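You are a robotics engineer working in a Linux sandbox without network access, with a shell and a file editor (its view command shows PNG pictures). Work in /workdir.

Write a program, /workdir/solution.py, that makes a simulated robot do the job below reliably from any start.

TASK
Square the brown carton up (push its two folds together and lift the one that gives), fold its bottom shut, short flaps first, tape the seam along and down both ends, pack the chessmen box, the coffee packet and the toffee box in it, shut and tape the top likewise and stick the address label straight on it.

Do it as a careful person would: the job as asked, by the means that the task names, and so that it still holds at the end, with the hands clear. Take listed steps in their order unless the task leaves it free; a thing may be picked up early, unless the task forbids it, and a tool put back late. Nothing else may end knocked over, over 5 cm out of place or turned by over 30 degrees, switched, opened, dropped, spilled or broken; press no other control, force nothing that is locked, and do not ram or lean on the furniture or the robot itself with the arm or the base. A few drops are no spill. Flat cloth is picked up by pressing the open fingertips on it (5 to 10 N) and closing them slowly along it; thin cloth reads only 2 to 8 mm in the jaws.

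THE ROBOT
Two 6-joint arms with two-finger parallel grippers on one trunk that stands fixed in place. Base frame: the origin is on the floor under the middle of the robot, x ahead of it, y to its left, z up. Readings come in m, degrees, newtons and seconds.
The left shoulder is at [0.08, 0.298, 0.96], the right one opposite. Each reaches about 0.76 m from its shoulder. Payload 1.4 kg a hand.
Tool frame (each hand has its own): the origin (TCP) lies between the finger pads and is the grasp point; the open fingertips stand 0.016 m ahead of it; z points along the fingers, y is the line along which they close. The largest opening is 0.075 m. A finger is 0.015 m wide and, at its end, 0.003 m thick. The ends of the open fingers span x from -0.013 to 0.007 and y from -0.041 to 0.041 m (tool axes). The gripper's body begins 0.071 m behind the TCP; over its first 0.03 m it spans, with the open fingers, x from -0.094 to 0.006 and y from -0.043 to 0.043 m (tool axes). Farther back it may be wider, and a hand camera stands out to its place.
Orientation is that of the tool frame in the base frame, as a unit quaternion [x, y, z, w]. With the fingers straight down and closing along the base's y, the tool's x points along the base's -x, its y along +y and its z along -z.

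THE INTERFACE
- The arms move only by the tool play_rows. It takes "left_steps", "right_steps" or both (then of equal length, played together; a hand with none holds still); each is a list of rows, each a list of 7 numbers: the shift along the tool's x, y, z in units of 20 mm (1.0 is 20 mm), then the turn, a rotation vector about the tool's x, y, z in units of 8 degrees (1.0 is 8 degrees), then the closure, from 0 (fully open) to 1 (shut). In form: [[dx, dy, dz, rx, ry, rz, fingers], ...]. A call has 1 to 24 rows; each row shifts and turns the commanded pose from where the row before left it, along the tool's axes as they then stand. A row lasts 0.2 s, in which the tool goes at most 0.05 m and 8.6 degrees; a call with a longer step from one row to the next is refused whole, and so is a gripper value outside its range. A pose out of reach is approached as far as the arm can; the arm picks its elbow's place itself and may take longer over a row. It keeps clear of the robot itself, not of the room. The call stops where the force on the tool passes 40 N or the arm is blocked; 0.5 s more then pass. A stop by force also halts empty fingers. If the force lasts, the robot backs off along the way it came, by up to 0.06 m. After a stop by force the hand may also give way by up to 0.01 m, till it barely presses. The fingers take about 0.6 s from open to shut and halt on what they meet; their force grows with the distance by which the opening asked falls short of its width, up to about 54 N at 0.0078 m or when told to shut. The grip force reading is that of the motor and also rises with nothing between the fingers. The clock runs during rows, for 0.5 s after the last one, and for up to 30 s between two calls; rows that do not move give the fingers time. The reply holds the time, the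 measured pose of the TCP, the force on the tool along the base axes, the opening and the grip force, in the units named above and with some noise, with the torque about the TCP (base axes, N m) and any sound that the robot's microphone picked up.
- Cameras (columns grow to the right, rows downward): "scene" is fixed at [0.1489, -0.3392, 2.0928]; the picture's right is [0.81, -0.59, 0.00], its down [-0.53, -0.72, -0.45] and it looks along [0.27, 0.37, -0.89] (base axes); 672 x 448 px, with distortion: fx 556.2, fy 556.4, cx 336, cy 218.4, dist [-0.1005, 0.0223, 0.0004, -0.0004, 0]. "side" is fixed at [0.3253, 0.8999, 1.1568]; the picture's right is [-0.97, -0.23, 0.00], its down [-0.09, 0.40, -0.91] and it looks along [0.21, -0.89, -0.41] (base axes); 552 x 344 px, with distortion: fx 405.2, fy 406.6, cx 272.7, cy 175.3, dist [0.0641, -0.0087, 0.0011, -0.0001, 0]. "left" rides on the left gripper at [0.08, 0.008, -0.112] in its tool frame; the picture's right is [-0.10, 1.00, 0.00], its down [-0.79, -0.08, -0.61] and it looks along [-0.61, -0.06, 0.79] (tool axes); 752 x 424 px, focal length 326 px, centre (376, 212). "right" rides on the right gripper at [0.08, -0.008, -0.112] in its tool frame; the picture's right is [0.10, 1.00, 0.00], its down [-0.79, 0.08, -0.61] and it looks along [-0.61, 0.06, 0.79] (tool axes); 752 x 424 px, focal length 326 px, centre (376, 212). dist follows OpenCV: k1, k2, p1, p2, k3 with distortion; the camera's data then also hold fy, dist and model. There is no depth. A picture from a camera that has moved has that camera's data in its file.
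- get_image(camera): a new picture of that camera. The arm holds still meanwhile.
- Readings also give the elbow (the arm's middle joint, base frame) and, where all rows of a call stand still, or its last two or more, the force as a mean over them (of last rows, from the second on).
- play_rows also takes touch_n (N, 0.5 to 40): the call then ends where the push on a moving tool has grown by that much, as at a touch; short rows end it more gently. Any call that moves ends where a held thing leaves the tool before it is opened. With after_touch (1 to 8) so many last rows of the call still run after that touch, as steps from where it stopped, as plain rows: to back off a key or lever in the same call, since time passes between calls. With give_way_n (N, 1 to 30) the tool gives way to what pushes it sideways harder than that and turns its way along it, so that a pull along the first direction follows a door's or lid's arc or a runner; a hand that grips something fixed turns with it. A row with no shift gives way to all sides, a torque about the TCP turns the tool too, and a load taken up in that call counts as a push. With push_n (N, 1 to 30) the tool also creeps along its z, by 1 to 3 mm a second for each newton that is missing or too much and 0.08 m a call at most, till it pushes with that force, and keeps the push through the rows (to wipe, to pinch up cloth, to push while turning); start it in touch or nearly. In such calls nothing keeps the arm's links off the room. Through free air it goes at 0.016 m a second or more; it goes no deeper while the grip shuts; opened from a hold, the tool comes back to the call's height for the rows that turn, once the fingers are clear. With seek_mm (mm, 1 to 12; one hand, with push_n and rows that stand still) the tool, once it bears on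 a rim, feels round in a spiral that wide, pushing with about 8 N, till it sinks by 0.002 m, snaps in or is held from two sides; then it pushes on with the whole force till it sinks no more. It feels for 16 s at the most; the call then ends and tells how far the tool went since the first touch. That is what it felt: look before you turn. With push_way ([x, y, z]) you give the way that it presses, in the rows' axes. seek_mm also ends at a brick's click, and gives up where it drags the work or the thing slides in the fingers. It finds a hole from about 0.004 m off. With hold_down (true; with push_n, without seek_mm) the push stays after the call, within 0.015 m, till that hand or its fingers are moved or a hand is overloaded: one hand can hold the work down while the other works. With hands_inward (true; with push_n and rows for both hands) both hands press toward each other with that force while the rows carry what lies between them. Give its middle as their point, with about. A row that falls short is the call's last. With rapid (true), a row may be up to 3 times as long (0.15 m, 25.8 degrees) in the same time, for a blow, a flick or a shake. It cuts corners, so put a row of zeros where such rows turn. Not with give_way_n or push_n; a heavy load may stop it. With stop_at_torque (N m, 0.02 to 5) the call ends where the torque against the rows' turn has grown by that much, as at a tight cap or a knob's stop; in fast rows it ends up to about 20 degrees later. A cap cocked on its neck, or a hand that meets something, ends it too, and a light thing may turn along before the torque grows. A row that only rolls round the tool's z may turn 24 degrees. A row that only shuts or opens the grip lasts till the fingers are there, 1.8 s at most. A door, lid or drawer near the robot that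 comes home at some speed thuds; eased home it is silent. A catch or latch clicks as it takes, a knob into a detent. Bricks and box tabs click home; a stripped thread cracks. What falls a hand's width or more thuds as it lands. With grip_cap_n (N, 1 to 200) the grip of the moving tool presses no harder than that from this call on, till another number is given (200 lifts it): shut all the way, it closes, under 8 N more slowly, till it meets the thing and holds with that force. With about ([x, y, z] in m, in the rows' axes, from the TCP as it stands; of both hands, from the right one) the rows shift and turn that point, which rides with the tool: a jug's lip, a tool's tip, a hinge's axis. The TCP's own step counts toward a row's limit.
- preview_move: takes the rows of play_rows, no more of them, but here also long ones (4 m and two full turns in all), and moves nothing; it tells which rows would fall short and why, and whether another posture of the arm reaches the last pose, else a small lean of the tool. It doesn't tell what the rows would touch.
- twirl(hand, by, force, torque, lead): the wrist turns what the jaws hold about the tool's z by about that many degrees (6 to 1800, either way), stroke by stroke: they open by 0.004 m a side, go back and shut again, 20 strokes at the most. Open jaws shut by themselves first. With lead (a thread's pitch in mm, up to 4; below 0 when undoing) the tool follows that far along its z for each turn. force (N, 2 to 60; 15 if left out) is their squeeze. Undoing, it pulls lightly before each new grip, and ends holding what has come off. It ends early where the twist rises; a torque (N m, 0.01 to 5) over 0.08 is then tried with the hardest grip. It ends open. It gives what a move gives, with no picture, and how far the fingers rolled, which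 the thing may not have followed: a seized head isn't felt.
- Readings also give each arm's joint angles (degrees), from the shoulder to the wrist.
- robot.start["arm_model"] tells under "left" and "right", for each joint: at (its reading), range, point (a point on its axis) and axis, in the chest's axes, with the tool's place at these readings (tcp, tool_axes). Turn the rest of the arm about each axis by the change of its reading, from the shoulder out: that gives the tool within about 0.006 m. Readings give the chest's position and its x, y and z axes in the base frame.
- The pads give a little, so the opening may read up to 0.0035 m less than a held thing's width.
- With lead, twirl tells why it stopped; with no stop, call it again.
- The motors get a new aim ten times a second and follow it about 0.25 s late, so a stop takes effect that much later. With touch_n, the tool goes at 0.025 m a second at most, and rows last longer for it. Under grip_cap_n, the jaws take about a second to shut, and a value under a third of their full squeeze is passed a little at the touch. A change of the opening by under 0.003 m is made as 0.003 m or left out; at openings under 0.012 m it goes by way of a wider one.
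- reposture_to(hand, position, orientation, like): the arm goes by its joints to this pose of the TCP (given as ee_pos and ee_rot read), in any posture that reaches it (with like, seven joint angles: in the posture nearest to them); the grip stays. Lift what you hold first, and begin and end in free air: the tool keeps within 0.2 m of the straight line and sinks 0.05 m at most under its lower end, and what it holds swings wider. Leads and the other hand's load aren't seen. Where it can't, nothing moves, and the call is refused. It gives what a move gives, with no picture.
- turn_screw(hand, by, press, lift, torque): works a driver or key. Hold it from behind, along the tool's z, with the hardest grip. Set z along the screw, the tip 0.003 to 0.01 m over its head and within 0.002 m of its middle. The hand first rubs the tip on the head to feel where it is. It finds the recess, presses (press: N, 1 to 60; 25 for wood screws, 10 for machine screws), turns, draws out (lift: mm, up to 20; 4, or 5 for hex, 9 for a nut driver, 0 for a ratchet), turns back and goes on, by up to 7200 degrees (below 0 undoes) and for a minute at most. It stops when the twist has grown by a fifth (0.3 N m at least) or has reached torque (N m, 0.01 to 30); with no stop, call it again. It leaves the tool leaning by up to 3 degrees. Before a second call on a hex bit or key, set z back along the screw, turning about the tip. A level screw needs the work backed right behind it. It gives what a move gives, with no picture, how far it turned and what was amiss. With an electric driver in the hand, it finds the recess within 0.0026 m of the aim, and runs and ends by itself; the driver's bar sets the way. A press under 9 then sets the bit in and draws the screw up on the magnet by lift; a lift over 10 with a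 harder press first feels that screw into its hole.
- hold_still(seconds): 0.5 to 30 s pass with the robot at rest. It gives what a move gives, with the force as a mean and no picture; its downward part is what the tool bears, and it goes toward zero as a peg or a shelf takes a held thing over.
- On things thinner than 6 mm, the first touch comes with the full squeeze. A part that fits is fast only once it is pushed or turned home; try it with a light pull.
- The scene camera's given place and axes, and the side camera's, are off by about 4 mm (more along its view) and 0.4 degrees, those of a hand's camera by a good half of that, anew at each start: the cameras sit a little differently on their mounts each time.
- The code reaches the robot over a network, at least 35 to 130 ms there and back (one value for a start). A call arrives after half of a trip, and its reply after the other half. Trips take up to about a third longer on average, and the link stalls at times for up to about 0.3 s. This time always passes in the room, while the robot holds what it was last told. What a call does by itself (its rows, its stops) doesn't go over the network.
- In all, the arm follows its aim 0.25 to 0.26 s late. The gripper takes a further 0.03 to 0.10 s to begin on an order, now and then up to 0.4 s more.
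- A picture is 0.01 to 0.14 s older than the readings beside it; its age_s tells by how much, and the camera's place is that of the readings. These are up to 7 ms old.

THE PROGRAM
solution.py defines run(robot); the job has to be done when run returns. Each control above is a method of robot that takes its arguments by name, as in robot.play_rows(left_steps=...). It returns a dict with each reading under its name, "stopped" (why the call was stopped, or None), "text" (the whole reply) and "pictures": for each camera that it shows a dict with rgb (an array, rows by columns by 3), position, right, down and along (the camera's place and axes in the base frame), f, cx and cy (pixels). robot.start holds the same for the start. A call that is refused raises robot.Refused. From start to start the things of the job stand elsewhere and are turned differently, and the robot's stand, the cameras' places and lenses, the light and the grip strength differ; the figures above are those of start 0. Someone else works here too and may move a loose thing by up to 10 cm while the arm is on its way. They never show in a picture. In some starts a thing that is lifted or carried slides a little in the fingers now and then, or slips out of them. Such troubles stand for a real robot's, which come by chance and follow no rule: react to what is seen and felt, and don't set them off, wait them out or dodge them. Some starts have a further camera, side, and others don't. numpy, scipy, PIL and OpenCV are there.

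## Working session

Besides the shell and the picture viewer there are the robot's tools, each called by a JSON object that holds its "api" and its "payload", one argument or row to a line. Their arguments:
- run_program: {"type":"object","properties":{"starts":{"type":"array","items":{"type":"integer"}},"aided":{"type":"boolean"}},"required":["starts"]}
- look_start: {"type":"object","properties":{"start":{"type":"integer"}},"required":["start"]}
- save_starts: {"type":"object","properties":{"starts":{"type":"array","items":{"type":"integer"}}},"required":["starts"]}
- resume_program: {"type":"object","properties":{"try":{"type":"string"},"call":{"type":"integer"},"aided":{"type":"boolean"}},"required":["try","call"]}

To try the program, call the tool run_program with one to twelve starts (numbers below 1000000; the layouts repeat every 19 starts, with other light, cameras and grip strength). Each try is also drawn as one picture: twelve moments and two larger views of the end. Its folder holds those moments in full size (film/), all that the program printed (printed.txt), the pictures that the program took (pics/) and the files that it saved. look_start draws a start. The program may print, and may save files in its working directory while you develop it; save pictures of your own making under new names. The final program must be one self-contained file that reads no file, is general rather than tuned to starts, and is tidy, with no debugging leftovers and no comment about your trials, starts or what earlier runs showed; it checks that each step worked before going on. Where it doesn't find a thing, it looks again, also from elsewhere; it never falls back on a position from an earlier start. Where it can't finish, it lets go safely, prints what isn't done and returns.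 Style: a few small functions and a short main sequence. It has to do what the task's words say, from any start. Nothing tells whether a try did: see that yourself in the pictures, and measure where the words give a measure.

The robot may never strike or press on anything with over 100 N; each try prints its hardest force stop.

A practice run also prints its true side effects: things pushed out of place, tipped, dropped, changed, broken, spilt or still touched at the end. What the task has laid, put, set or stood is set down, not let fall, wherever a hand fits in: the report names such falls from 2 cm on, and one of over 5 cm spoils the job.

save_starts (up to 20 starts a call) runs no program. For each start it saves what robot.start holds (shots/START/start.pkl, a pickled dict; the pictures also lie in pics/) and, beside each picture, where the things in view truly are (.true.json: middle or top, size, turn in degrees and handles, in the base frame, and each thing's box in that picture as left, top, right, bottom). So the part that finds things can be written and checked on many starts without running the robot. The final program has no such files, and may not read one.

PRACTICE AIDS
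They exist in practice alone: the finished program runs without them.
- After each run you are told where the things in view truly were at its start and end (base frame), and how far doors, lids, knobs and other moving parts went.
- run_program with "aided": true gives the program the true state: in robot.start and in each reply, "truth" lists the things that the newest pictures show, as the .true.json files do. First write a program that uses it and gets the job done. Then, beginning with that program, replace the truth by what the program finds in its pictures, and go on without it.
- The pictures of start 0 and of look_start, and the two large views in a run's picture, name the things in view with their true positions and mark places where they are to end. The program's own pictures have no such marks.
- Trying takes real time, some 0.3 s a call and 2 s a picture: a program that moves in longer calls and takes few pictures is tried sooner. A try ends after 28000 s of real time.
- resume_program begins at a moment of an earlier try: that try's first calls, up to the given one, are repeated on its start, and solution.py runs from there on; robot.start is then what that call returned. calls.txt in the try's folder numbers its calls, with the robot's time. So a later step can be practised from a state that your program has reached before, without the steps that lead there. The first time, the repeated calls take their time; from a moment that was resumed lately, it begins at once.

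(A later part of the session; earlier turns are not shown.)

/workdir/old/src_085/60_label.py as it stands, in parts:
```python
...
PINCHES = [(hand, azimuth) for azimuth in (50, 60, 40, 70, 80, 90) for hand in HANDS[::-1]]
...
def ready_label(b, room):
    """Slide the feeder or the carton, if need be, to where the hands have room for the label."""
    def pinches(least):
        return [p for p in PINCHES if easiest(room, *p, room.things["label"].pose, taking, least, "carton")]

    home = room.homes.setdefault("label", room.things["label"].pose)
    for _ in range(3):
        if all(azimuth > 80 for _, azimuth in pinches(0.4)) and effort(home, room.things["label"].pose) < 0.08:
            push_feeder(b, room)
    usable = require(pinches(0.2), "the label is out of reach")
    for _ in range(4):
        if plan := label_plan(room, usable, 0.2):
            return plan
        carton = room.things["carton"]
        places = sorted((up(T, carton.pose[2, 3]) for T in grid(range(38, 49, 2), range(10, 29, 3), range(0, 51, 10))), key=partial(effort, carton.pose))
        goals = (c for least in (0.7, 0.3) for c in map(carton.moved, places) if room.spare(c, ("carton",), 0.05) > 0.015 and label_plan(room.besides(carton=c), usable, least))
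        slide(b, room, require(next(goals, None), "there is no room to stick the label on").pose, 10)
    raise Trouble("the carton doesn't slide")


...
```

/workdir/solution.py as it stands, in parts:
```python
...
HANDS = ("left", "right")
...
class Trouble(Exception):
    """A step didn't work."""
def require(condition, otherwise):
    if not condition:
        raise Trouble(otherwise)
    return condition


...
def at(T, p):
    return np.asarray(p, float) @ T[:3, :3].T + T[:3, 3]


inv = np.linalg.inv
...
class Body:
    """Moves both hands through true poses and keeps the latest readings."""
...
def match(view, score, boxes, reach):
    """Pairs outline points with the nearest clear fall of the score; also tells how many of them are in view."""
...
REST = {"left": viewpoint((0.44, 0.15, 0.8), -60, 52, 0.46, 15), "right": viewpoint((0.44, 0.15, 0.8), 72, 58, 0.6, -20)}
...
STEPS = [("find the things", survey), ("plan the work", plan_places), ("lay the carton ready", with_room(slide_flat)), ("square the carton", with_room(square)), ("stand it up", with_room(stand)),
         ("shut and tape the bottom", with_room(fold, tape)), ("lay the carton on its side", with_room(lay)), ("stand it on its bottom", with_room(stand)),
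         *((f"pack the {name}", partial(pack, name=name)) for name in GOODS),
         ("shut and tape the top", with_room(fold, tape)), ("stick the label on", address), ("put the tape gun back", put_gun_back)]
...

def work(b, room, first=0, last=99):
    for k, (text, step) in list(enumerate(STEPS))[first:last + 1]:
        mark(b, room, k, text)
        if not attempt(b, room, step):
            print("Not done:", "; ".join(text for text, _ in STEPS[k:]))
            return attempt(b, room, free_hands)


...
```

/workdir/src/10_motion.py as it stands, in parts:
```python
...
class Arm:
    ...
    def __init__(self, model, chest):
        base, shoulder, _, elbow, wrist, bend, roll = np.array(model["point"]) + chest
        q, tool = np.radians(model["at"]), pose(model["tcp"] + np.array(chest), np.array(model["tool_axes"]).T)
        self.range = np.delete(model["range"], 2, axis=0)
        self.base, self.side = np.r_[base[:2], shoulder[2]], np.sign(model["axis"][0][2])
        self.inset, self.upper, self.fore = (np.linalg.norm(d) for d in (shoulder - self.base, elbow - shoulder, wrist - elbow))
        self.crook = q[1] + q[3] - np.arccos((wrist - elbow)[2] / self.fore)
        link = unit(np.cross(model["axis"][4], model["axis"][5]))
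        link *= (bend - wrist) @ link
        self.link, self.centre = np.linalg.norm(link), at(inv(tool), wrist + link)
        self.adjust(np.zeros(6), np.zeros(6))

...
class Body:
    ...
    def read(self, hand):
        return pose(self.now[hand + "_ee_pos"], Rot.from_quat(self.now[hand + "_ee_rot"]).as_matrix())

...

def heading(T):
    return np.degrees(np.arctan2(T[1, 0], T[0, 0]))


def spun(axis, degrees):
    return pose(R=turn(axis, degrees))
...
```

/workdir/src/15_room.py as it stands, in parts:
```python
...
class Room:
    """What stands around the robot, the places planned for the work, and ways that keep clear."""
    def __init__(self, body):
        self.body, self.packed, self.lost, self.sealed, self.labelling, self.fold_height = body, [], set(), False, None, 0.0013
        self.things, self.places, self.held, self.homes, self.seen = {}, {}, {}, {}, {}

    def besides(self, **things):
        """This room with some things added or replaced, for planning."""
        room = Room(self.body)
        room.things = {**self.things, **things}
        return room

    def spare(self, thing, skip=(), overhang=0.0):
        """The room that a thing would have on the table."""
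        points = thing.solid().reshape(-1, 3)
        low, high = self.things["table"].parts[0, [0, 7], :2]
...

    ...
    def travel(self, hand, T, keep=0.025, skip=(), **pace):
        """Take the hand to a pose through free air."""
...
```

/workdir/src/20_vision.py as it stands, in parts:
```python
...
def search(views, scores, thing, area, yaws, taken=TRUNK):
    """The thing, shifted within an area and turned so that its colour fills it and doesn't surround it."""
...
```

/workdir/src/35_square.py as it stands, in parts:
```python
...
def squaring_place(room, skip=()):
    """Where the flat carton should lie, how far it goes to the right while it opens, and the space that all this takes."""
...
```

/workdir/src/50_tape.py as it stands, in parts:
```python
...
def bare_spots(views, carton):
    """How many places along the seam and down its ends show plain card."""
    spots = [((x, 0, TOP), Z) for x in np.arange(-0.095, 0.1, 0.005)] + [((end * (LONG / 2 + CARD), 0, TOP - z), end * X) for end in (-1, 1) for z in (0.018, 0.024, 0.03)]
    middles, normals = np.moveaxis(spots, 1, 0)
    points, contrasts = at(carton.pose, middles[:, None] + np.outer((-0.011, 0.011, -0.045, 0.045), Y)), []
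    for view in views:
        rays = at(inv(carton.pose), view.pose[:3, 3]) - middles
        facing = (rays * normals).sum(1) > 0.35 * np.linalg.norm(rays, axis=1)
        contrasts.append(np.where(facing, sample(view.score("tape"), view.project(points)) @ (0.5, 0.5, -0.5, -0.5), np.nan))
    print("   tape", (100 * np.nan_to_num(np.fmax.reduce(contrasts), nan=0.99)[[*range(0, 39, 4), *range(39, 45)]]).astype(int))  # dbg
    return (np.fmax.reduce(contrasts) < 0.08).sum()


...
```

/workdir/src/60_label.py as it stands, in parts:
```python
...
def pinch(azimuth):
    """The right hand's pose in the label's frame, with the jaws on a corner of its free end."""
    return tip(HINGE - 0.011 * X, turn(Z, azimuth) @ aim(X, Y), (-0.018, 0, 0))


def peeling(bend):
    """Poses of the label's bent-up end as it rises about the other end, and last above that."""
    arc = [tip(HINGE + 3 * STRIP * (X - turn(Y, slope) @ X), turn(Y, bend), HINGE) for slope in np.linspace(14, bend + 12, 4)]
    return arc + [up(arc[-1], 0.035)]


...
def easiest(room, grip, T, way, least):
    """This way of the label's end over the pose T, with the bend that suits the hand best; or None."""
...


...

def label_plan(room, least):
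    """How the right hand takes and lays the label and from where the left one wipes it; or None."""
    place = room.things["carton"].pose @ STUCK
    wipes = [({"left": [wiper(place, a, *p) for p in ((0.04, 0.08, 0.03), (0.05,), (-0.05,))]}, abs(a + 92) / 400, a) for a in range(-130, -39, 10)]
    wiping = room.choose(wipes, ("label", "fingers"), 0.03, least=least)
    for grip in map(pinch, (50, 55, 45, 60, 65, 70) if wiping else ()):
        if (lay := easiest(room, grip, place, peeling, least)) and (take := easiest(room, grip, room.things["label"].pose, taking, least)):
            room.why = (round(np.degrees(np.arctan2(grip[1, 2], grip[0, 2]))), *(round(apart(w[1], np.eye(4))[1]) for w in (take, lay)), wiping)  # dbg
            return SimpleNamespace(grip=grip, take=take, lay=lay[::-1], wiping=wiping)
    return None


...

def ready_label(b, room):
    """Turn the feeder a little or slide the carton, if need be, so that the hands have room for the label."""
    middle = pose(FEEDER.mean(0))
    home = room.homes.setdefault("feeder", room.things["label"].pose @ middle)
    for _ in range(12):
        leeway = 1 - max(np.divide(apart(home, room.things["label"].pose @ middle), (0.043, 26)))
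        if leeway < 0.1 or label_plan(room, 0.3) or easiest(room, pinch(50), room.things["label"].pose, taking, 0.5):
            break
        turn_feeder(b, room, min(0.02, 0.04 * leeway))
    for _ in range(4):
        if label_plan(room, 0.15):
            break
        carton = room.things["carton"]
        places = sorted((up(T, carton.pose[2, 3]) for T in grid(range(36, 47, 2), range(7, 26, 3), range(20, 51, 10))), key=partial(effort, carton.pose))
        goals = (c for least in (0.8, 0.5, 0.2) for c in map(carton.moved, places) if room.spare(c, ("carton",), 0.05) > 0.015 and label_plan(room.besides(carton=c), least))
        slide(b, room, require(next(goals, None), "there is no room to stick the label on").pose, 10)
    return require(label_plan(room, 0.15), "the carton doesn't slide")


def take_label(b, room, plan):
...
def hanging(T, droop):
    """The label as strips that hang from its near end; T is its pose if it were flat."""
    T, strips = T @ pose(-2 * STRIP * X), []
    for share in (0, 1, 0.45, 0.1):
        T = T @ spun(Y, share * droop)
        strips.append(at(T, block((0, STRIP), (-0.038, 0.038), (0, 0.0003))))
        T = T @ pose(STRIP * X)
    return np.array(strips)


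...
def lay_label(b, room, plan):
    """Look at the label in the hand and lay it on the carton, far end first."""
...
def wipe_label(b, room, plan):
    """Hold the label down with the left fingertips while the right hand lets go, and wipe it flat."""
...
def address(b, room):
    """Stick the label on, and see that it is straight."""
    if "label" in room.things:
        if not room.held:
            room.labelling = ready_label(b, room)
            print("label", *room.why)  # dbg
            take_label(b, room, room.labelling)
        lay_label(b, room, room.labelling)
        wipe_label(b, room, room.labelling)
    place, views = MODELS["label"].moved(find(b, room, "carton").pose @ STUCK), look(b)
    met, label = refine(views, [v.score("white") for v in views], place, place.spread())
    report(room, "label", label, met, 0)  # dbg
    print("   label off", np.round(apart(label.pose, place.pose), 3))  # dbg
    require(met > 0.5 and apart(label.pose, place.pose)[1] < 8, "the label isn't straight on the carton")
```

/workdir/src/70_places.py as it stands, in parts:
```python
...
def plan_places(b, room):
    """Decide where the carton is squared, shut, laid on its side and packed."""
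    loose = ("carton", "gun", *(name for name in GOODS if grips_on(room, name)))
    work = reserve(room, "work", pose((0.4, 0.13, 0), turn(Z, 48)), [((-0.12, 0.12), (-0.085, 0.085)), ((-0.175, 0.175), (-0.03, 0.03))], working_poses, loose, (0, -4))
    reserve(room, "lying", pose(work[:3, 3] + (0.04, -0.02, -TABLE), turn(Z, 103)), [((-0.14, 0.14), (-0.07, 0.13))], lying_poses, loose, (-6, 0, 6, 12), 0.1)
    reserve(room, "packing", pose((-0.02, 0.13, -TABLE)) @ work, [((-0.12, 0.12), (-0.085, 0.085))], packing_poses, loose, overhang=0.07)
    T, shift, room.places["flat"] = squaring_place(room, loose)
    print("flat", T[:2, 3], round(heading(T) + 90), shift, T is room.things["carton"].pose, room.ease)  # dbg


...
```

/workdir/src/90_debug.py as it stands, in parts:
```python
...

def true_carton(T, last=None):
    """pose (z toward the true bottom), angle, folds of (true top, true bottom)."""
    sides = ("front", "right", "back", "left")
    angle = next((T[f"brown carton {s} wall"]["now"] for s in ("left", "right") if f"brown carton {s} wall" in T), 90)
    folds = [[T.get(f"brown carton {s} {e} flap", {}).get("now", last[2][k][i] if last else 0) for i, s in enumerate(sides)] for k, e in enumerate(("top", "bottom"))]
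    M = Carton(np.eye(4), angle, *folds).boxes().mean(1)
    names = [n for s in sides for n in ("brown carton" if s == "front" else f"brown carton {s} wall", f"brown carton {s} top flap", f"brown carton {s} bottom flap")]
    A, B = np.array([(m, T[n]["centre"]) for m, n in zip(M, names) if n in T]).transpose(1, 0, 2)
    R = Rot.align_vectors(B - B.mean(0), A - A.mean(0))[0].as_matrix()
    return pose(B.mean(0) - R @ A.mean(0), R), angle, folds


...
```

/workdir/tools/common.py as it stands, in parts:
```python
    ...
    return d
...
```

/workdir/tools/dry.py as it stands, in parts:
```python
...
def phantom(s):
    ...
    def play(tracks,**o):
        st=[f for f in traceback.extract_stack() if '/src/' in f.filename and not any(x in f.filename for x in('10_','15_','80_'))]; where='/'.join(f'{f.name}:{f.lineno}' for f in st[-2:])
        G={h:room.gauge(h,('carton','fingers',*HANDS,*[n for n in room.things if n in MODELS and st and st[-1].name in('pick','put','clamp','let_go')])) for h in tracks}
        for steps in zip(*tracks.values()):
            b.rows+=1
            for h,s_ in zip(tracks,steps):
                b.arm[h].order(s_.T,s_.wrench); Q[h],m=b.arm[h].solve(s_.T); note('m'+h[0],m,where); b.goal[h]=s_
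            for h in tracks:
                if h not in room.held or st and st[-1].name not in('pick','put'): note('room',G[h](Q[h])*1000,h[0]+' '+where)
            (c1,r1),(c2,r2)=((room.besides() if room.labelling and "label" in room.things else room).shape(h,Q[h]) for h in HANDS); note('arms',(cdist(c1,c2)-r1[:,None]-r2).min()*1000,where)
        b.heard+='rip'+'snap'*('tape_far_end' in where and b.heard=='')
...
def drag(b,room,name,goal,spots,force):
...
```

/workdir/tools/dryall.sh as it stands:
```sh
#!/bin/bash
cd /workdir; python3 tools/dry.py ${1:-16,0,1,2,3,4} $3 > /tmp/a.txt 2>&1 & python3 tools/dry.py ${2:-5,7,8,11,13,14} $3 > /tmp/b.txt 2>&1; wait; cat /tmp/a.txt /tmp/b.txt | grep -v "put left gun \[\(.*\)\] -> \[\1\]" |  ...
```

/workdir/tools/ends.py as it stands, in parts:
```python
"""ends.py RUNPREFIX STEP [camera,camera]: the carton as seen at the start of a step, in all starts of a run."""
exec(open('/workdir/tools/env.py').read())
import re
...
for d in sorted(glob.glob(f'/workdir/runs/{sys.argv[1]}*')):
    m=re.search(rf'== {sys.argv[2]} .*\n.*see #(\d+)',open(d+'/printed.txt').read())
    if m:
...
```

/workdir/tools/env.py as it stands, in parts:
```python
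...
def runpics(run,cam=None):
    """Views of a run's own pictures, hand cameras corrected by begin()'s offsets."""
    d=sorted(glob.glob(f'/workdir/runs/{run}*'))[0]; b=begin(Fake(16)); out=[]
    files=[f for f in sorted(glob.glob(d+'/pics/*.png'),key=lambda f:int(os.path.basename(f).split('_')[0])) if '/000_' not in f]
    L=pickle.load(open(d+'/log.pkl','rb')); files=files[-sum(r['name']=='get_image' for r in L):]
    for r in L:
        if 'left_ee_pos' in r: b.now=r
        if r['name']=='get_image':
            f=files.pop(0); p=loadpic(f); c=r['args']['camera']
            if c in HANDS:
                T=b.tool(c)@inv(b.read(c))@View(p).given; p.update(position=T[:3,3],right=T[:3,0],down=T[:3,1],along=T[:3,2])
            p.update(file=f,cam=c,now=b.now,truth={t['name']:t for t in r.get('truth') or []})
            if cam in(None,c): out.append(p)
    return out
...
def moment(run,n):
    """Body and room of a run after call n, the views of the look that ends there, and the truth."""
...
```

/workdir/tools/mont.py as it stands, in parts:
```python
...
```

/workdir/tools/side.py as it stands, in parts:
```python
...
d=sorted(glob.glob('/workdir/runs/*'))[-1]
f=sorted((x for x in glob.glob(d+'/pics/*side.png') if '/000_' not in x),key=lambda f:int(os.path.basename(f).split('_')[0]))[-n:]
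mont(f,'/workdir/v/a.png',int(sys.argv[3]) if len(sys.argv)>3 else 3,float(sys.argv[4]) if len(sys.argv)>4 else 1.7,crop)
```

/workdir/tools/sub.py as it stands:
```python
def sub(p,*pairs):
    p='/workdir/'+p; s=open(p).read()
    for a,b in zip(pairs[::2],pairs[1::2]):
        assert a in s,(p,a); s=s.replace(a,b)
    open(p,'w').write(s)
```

View /workdir/v/a.png

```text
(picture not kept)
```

```bash
cd /workdir && cat > /tmp/q.py <<'E'
exec(open('/workdir/tools/env.py').read())
import re
no=[];tot=set()
for d in sorted(glob.glob('/workdir/runs/0[6-8]*')):
    try: L=pickle.load(open(d+'/log.pkl','rb'))
    except Exception: continue
    cams={r['args']['camera'] for r in L if r['name']=='get_image'}
    if len(cams)>=3:
        tot.add(d.split('start')[1])
        if 'side' not in cams: no.append(os.path.basename(d))
print(len(tot),'starts; without side:',no)
print([os.path.basename(d) for d in glob.glob('/workdir/shots/*') if not glob.glob(d+'/pics/*side.png')],len(glob.glob('/workdir/shots/*')))
import io,contextlib
for d in sorted(glob.glob('/workdir/runs/088*')):
    o=[]
    for k in (5,11):
        m=re.search(rf'== {k} .*\n.*see #(\d+)',open(d+'/printed.txt').read())
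        b,room,V,T=moment(os.path.basename(d),int(m[1])); s=io.StringIO()
        with contextlib.redirect_stdout(s): bare_spots(V,room.things['carton'])
        o.append(' '.join(s.getvalue().replace(']','').split()[-6:]))
    print(d[-3:],*o,sep=' | ')
E
python3 /tmp/q.py
```

```text
63 starts; without side: []
[] 19
100 | -1 0 0 99 99 99 | 99 99 99 99 99 99
102 | 0 0 0 99 99 99 | -2 -1 0 99 99 99
103 | 0 0 0 0 0 0 | 99 99 99 0 0 0
104 | 1 0 0 0 0 0 | 99 99 99 0 0 1
105 | 99 99 99 99 99 99 | 99 99 99 99 99 99
106 | 0 0 -2 0 0 0 | 0 0 0 0 0 0
107 | 3 2 2 99 99 99 | 99 99 99 99 99 99
108 | 0 0 0 99 99 99 | -1 0 2 99 99 99
109 | 0 -1 -1 99 99 99 | 1 0 -1 99 99 99
112 | 0 0 0 99 99 99 | 3 1 0 99 99 99
113 | 0 0 0 99 99 99 | 99 99 99 99 99 99
t95 | 99 99 0 0 0 0 | 99 99 99 0 0 0
```

```bash
cd /workdir && python3 - <<'E'
exec(open('tools/sub.py').read())
sub('src/50_tape.py','contrasts) < 0.08)','contrasts) < 0.05)')
E
cat src/40_handle.py; cat > exp/noside.py <<'E'


_run = run


def run(robot):
    robot.start["pictures"].pop("side", None)
    _run(robot)
E
grep -h -A1 "^Trouble" runs/08[1458]_*/printed.txt | grep -A1 "has moved\|out of sight\|isn't found" | grep -v "^--" | paste - - | sed 's/#.*//; s/  */ /g' | sort | uniq -c | sort -rn
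```

```text
HOLD = on_flap(-0.03, 0.055, -52, -1)
TILT = 24


def low_way(room, carton, goal, hands):
    """Poses of the carton on a low way to the goal that clears the other things and along which the hands(pose) reach."""
    def clear(way):
        return min(distances((LATTICE @ carton.moved(T).boxes()).reshape(-1, 3), others).min() for T in way[1:-1]) / 0.025

    others, options = np.concatenate([thing.solid() for name, thing in room.things.items() if name not in ("carton", "table")]), []
    for lift, x, y in product((0.025, 0.06, 0.095), (0, -0.03, 0.03), (0, 0.025, 0.05, -0.025)):
        way = [set_on(carton, pose(np.sin(np.pi * s) ** 0.5 * np.array([x, y, 0])) @ blend(carton.pose, goal, s), lift).pose for s in np.linspace(0, 1, 9)]
        options.append(({hand: [hands(T)[hand] for T in way] for hand in hands(goal)}, 4 * lift + 2 * np.hypot(x, y), way))
    way = room.choose(options, ("carton",), 0, clear, least=-9)
    print("   low way", next(k for k, o in enumerate(options) if o[2] is way), room.ease)  # dbg
    return way


def hold(b, room, hand="right", side=0, grip=HOLD):
    """Take the carton by an open flap."""
    b.closure[hand] = 0.4
    room.travel(hand, back(room.things["carton"].flap(side) @ grip, 0.06), keep=0.02, rest=1)
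    T = confirm(b, room, "carton").flap(side) @ grip
    b.move(**{hand: [back(T, 0.05), T]}, speed=0.08)
    clamp(b, hand, CARD)
    check(b, room, "held")


def release(b, room, hand):
    let_go(b, room, hand, 0.035)
    b.move(**{hand: back(b.goal[hand].T, 0.06)}, rest=1)
    return find(b, room, "carton")


def slide(b, room, goal, force):
    """Slide the carton to a pose by a fingertip of each hand on its upper face."""
    carton = room.things["carton"]
    top = np.r_[carton.pose[:2, 3], carton.boxes()[..., 2].max()]
    drag(b, room, "carton", goal, {hand: at(inv(carton.pose), top + y * Y) for hand, y in zip(HANDS, (0.075, -0.075))}, force)


def flap_grips(carton, goal):
    """Options for taking the carton all or part of the way to the goal by an open flap."""
    for share, hand, side, skew, facing in product((1, 0.5, 0.25), HANDS, np.flatnonzero(carton.over < 15), (52, 30, 10, -15), (-1, 1)):
        T, grip = blend(carton.pose, goal, share), on_flap(0.03 * facing * (1 - side % 2), 0.055, skew * facing, facing)
        poses = [back(c.flap(side) @ grip, d) for c in (carton, carton.moved(T)) for d in (0.06, 0)]
        yield {hand: poses}, 2 * (1 - share) + side % 2 / 3 + abs(skew - 45) / 200, (hand, side, grip, T)


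def bring(b, room, place):
    """Slide the carton to a pose, by one of its flaps if a hand can take one."""
    for _ in range(4):
        carton = room.things["carton"] = room.things["carton"].renamed(place[:3, :3])
        goal = set_on(carton, place).pose
        if effort(goal, carton.pose) < 0.065:
            return
        chosen = room.choose(flap_grips(carton, goal), ("carton",), 0.045)
        if not chosen:
            slide(b, room, goal, 5)
            continue
        hand, side, grip, T = chosen
        print("  bring", hand, side, carton, "->", T[:2, 3].round(3), room.ease)  # dbg
        rest(b, room, HANDS[hand == "left"])
        hold(b, room, hand, side, grip)
        room.things["carton"] = room.things["carton"].moved(T)
        end = room.things["carton"].flap(side) @ grip
        b.move(**{hand: pose(0.007 * unit((end - b.goal[hand].T)[:3, 3] * (1, 1, 0))) @ end}, speed=0.08)
        release(b, room, hand)
        rest(b, room, hand)


def scoop(lying):
    """The right hand's poses before and on the upper flap of the lying carton."""
    T = lying.flap(2, 0) @ pose(0.065 * Z) @ spun(X, TILT) @ pose(-0.065 * Z) @ HOLD
    return [back(T, 0.06), T]


def stand(b, room):
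    """Lift the lying carton by its upper flap and stand it on its far end."""
    if room.things["carton"].stands():
        return
    room.things["carton"] = room.things["carton"].renamed(LYING)
    if not room.choose([({"right": scoop(room.things["carton"])}, 0, True)], ("carton",), 0.05, least=0.1):
        bring(b, room, room.homes["carton"])
    b.closure["right"] = 0.35
    room.travel("right", scoop(room.things["carton"])[0], keep=0.015, rest=1)
    carton = confirm(b, room, "carton")
    edge = carton.flap(0, under=True) @ pose((0, -CARD, FLAP * (carton.under[0] < 45)))
    tipped = [edge @ spun(X, t) @ inv(edge) @ carton.pose for t in np.linspace(0, TILT, 4)]
    grip, goal = inv(carton.pose) @ carton.flap(2, 0) @ HOLD, set_on(carton, room.places["work"].pose @ spun(Z, 180))
    way = low_way(room, carton.moved(tipped[-1]), goal.pose, lambda T: {"right": T @ grip})
    b.move(right=scoop(carton), speed=0.06)
    b.grip("right", 0.8, 2)
    b.move(right=[tip(at(T @ grip, TIP * Z), b.goal["right"].T[:3, :3]) for T in tipped], speed=0.08)
    clamp(b, "right", CARD)
    room.things["carton"] = goal.renamed(room.places["work"].pose[:3, :3])
    b.move(right=[T @ grip for T in way], speed=0.1, spin=25)
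    b.move(right=goal.pose @ grip, speed=0.04)
    check(b, room, "stood")
    release(b, room, "right")
    room.places.pop("flat", None)


def at_ends(T, force=0.0, away=0.0):
    """The left and the right fingertip on the end walls of a carton in this pose."""
    axle, end = np.array([0, 0.035, 0.008]), (LONG / 2 + CARD + 0.002 + away) * X
    pivot = aim(Z, T[:3, 0]) @ turn(X, 40 * T[2, 2] - 15) @ leaning(0, 51) @ turn(Z, -35 * T[2, 2])
    return Step(T @ tip(axle + end, leaning(-90, 70, -26)), -force * T[:3, 0]), Step(tip(at(T, axle - end), pivot), force * T[:3, 0])


def lay(b, room):
    """Take the standing carton between both hands and roll it onto its side: the left one drives, the right one is the pivot."""
    if not room.things["carton"].stands():
        return
    bring(b, room, room.places["work"].pose)
    b.closure.update(left=1, right=1)
    for hand, step in zip(HANDS, at_ends(room.things["carton"].pose, away=0.025)):
        room.travel(hand, step.T, keep=0.02, rest=1)
    carton = confirm(b, room, "carton")
    goal = set_on(carton, room.places["lying"].pose @ spun(X, 90))
    way = low_way(room, carton, goal.pose, lambda T: {hand: step.T for hand, step in zip(HANDS, at_ends(T))})
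    b.pair([at_ends(carton.pose, away=0.02), at_ends(carton.pose), at_ends(carton.pose, 10)], speed=0.04)
    check(b, room, "squeezed")
    room.things["carton"] = goal.renamed(LYING)
    room.homes["carton"] = room.things["carton"].pose
    b.pair([at_ends(T, 10) for T in way], speed=0.1, spin=30)
    check(b, room, "turned")
    b.pair([at_ends(goal.pose, 10), at_ends(goal.pose), at_ends(goal.pose, away=0.025)], speed=0.04)
    rest(b, room, "left")
    find(b, room, "carton")
     10 Trouble: the coffee packet isn't found	 at review/find/require 
      9 Trouble: the carton isn't found	 at review/find/require 
      4 Trouble: the coffee packet has moved	 at pack/stow/pick/confirm/require 
      2 Trouble: the toffee box has moved	 at step/make_room/shift/pick/confirm/require 
      2 Trouble: the toffee box has moved	 at pack/stow/pick/confirm/require 
      1 Trouble: the chessmen box has moved	 at pack/stow/pick/confirm/require 
      1 Trouble: the chessmen box has moved	 at pack/shift/pick/confirm/require 
      1 Trouble: the carton isn't found	 at step/tape/find/require 
      1 Trouble: the carton has moved	 at address/check_label/confirm/require 
```

```bash
cd /workdir && python3 - <<'E'
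exec(open('tools/sub.py').read())
sub('src/60_label.py','''def peeling(bend):''','''PINCHES = [pinch(azimuth) for azimuth in (50, 55, 45, 60, 65, 70)]


def peeling(bend):''','def label_plan(room, least):','def label_plan(room, grips, least):','for grip in map(pinch, (50, 55, 45, 60, 65, 70) if wiping else ()):','for grip in grips if wiping else ():',
'''def ready_label(b, room):
    """Turn the feeder a little or slide the carton, if need be, so that the hands have room for the label."""''','''def ready_feeder(b, room):
    """Turn the feeder a little, if need be, so that the right hand has room to take the label."""''',
'label_plan(room, 0.3) or easiest(room, pinch(50),','label_plan(room, PINCHES, 0.3) or easiest(room, PINCHES[0],',
'''    for _ in range(4):
        if label_plan(room, 0.15):
            break
''','''

def ready_carton(b, room, grips):
    """Slide the carton, if need be, until the label can be laid on it from one of these grips; returns the plan for that."""
    def suits(carton, least):
        return room.spare(carton, ("carton",), 0.05) > 0.015 and label_plan(room.besides(carton=carton), grips, least)

    for _ in range(5):
        if plan := label_plan(room, grips, 0.15):
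            return plan
        room.travel("right", REST["right"])
''','''if room.spare(c, ("carton",), 0.05) > 0.015 and label_plan(room.besides(carton=c), least))''','if suits(c, least))',
'''    return require(label_plan(room, 0.15), "the carton doesn't slide")''','''    raise Trouble("the carton doesn't slide")''',
'''            room.labelling = ready_label(b, room)
            print("label", *room.why)  # dbg
            take_label(b, room, room.labelling)
        lay_label(b, room, room.labelling)
        wipe_label(b, room, room.labelling)
''','''            ready_feeder(b, room)
            take_label(b, room, ready_carton(b, room, PINCHES))
        plan = ready_carton(b, room, [room.held["right"][1]])
        print("label", *room.why)  # dbg
        lay_label(b, room, plan)
        wipe_label(b, room, plan)
''')
sub('src/15_room.py','self.sealed, self.labelling, self.fold_height = body, [], set(), False, None, 0.0013','self.sealed, self.fold_height = body, [], set(), False, 0.0013')
sub('src/40_handle.py','by a fingertip of each hand on its upper face','by a fingertip of each free hand on its upper face','''    drag(b, room, "carton", goal, {hand: at(inv(carton.pose), top + y * Y) for hand, y in zip(HANDS, (0.075, -0.075))}, force)''','''    sides = dict(left=0) if room.held else dict(left=0.075, right=-0.075)
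    drag(b, room, "carton", goal, {hand: at(inv(carton.pose), top + y * Y) for hand, y in sides.items()}, force)''')
sub('tools/dry.py','if room.labelling and "label" in room.things else','if room.sealed and len(room.packed)==3 and "label" in room.things else')
E
cat > tools/final.py <<'E'
"""Builds the tidy solution.py from src/."""
import re,ast,collections
PARTS={'10_motion':'Geometry, kinematics and motion','15_room':'The room and ways through it','20_vision':'Fitting models to pictures','22_carton':'The carton','25_gun':'The other things','27_look':'Looking and finding',
'30_hand':'Picking, putting and dragging','35_square':'Squaring the carton','40_handle':'Moving and turning the carton','45_fold':'Folding the flaps','50_tape':'Taping','55_goods':'Packing','60_label':'The label','70_places':'Places for the work','80_main':'The job'}
out='''"""Square up a carton, tape its bottom, pack it, tape its top and label it.

The arms are first calibrated against their own pictures. Each step then begins with free hands and a fresh
look, checks itself by sight, touch or sound, and begins again if something went wrong.
Lengths are in metres, angles in degrees, forces in newtons; poses are 4 x 4 matrices in the base frame.
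"""

'''
for name,title in PARTS.items():
    s=''.join(l for l in open(f'/workdir/src/{name}.py') if not l.rstrip().endswith('# dbg') and not re.match(r' *(check|mark)\(',l)).strip('\n')+'\n'
    head=f'# ---- {title} ----\n\n'
    out+=s.replace('\nHANDS =','\n\n'+head+'HANDS =',1) if name=='10_motion' else '\n\n'+head+s
for a,b in (('def work(b, room, first=0, last=99):\n    for k, (text, step) in list(enumerate(STEPS))[first:last + 1]:','def run(robot):\n    b = Body(robot)\n    room = Room(b)\n    for k, (text, step) in enumerate(STEPS):'),
            ('\n\ndef run(robot):\n    b = Body(robot)\n    work(b, Room(b))\n','')):
    assert out.count(a)==1,a; out=out.replace(a,b)
open('/workdir/solution.py','w').write(out)
tree=ast.parse(out); words=collections.Counter(re.findall(r'\w+',out))
names={n.name for n in ast.walk(tree) if isinstance(n,(ast.FunctionDef,ast.ClassDef))}|{n.id for n in ast.walk(tree) if isinstance(n,ast.Name) and isinstance(n.ctx,ast.Store)}|{a.asname or a.name for n in ast.walk(tree) if isinstance(n,(ast.Import,ast.ImportFrom)) for a in n.names}|{n.attr for n in ast.walk(tree) if isinstance(n,ast.Attribute) and isinstance(n.ctx,ast.Store)}
print('used once:',sorted(n for n in names if words[n]==1))
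import builtins
known=names|set(dir(builtins))|{a.arg for a in ast.walk(tree) if isinstance(a,ast.arg)}|{h.name for h in ast.walk(tree) if isinstance(h,ast.ExceptHandler)}
print('undefined:',{n.id for n in ast.walk(tree) if isinstance(n,ast.Name)}-known, re.findall(r'room\.(?:ease|why)|self\.ease|truth',out))
for f in ast.walk(tree):
    if isinstance(f,ast.FunctionDef):
        N=[n for n in ast.walk(f) if isinstance(n,ast.Name)]; u=({n.id for n in N if isinstance(n.ctx,ast.Store)}|{a.arg for a in f.args.args})-{n.id for n in N if isinstance(n.ctx,ast.Load)}-{'_','self'}
        if u: print('unused in',f.name,u)
print(out.count('\n'),'lines; longest',max(map(len,out.split('\n'))),'; over 150:',sum(len(l)>150 for l in out.split('\n')),'; prints:',re.findall(r'print\(.{12}',out))
E
python3 tools/final.py; timeout 500 tools/dryall.sh 14,7 4,0 | sed 's/;work.*R toffee/ .. /; s/;work.*L toffee/ .. /'
```

```text
used once: ['heading', 'run']
undefined: set() []
unused in plan_places {'b', 'T', 'shift'}
unused in __init__ {'roll'}
2011 lines; longest 195 ; over 150: 38 ; prints: ['print(T, *spans)) ', 'print("Trouble:", ', 'print("Trouble:", ', 'print("Not done:",']

## 14 ..  [.6 -.24] -> [.38 -.02] 0 (.55, .24);push feeder .02 (.99, .17) [1. 1. -4.];push feeder .02 (1.0, .08) [5. 3. -55.];push feeder .018 (1.0, .08) [5. 3. -85.];push feeder .008 (1.0, .08) [5. 3. -85.]; drag left carton [.4 .11] 48 -> [.4 .1] 50; drag left carton [.4 .1] 50 -> [.4 .1] 50; drag left carton [.4 .1] 50 -> [.4 .1] 50; drag left carton [.4 .1] 50 -> [.4 .1] 50; drag left carton [.4 .1] 50 -> [.4 .1] 50; 12 stick the labe 10s room=-36(r address:169/take_label:107) !! the carton doesn't slide @ address:170/ready_carton:95;
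## 7 ..  [.48 -.16] -> [.36 -.04] 0 (.82, .1);push feeder .02 (1.0, .08) [5. 3. -85.];push feeder .02 (1.0, .08) [5. 3. -85.]; drag left carton [.41 .11] 48 -> [.42 .1 ] 40; drag left carton [.42 .1 ] 40 -> [.42 .1 ] 40; drag left carton [.42 .1 ] 40 -> [.42 .1 ] 40; drag left carton [.42 .1 ] 40 -> [.42 .1 ] 40; drag left carton [.42 .1 ] 40 -> [.42 .1 ] 40; 12 stick the labe 2s room=-36(r address:169/take_label:107) !! the carton doesn't slide @ address:170/ready_carton:95;
## 4 ..  [.56 -.16] -> [.48 -.04] -100 (.55, .15);push feeder .02 (1.0, .08) [5. 3. -85.];push feeder .02 (1.0, .08) [5. 3. -85.]; drag left carton [.4 .11] 48 -> [.4 .1] 40; drag left carton [.4 .1] 40 -> [.4 .1] 40; drag left carton [.4 .1] 40 -> [.4 .1] 40; drag left carton [.4 .1] 40 -> [.4 .1] 40; drag left carton [.4 .1] 40 -> [.4 .1] 40; 12 stick the labe 2s room=-36(r address:169/take_label:107) !! the carton doesn't slide @ address:170/ready_carton:95;
## 0 ..  [.68 .18] -> [.54 .16] 40 (.44, .23);label 50 30 32 -90; sight (1.0, -.4); 12 stick the labe 1s room=-33(r address:169/take_label:107) ;
```

```bash
cd /workdir && python3 - <<'E'
exec(open('tools/sub.py').read())
sub('src/60_label.py','if plan := label_plan(room, grips, 0.15):','if plan := label_plan(room.besides(), grips, 0.15):')
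sub('src/70_places.py','''    T, shift, room.places["flat"] = squaring_place(room, loose)
    print("flat", T[:2, 3], round(heading(T) + 90), shift, T is room.things["carton"].pose, room.ease)  # dbg
''','''    room.places["flat"] = squaring_place(room, loose)[2]
''')
H='''def heading(T):
    return np.degrees(np.arctan2(T[1, 0], T[0, 0]))


'''
sub('src/10_motion.py',H,'','wrist, bend, roll = np.array','wrist, bend, _ = np.array')
sub('src/90_debug.py','def true_carton(',H+'def true_carton(')
E
python3 tools/final.py; timeout 500 tools/dryall.sh 14,7 4,13 | sed 's/;work.*R toffee/ .. /; s/;work.*L toffee/ .. /'; tools/mk.sh exp/noside.py; cp -r src old/src_089
```

```text
used once: ['run']
undefined: set() []
unused in plan_places {'b'}
2007 lines; longest 195 ; over 150: 38 ; prints: ['print(T, *spans)) ', 'print("Trouble:", ', 'print("Trouble:", ', 'print("Not done:",']

## 14 ..  [.6 -.24] -> [.38 -.02] 0 (.55, .24);push feeder .02 (.99, .17) [1. 1. -4.];push feeder .02 (1.0, .08) [5. 3. -55.];push feeder .018 (1.0, .08) [5. 3. -85.];push feeder .008 (1.0, .08) [5. 3. -85.];Traceback (most recent call last):; File "/workdir/tools/dry.py", line 54, in <module>; try: free_hands(b,room); review(b,room); step(b,room); ~~~~^^^^^^^^; File "/workdir/src/60_label.py", line 171, in address; print("label", *room.why) # dbg; ^^^^^^^^;AttributeError: 'Room' object has no attribute 'why';
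## 4 ..  [.56 -.16] -> [.48 -.04] -100 (.55, .15);push feeder .02 (1.0, .08) [5. 3. -85.];push feeder .02 (1.0, .08) [5. 3. -85.];label 55 46 40 -90; sight (1.0, -.4); 12 stick the labe 1s room=-36(r address:169/take_label:107) ;
## 13 ..  [.44 -.17] -> [.42 -.06] 60 (.79, .09);push feeder .02 (1.0, .08) [5. 3. -85.];push feeder .02 (1.0, .08) [5. 3. -85.];label 50 46 40 -90; sight (1.0, -.4); 12 stick the labe 1s room=-36(r address:169/take_label:107) ;
```

```bash
cd /workdir; grep -n "why" src/*.py; cat exp/noside.py; cat tools/mk.sh; cat tools/dryall.sh; wc -l src/*.py
```

```text
src/10_motion.py:225:            why = self.now["stopped"] or next((f"{k}: {v}" for k, v in self.now.items() if "out of reach" in k), None)
src/10_motion.py:227:            if why:
src/10_motion.py:229:                print("   stop:", why[:70])  # dbg
src/10_motion.py:230:            if why and "left the tool" not in why or not all(map(self.holds, self.clamped)):
src/10_motion.py:233:                raise Trouble(why or "a thing has slipped from the fingers")
src/10_motion.py:234:            lines = lines[int(re.search(r"row (\d+)|$", why)[1] or 1) if why else 24:]
src/60_label.py:46:            room.why = (round(np.degrees(np.arctan2(grip[1, 2], grip[0, 2]))), *(round(apart(w[1], np.eye(4))[1]) for w in (take, lay)), wiping)  # dbg
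src/60_label.py:171:        print("label", *room.why)  # dbg


_run = run


def run(robot):
    robot.start["pictures"].pop("side", None)
    _run(robot)
#!/bin/bash
cd /workdir; cat src/*.py "$@" > solution.py; python3 -m py_compile solution.py
#!/bin/bash
cd /workdir; python3 tools/dry.py ${1:-16,0,1,2,3,4} $3 > /tmp/a.txt 2>&1 & python3 tools/dry.py ${2:-5,7,8,11,13,14} $3 > /tmp/b.txt 2>&1; wait; cat /tmp/a.txt /tmp/b.txt | grep -v "put left gun \[\(.*\)\] -> \[\1\]" | grep -v "span\|low way 0\|bring right 0\|label off\|arms=[89](address\|arms=2[01]\|put left gun\|hangs\|rows\|^ *[0-9]* shut and tape .*s arms=1[5-9](tape:[0-9a-z:/]*) *$" | sed 's/chessmen box/chess/; s/coffee packet/coffee/; s/toffee box/toffee/; s/place //; s/ \+/ /g; s/0\././g; s/\[ /[/g; s/put right/R/; s/put left/L/' | tr '\n' ';' | sed 's/#### layout/\n##/g'; echo
   303 src/10_motion.py
   205 src/15_room.py
   170 src/20_vision.py
    72 src/22_carton.py
    26 src/25_gun.py
   184 src/27_look.py
   100 src/30_hand.py
   126 src/35_square.py
   133 src/40_handle.py
   131 src/45_fold.py
   130 src/50_tape.py
   124 src/55_goods.py
   178 src/60_label.py
    55 src/70_places.py
    83 src/80_main.py
   173 src/90_debug.py
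  2193 total
```

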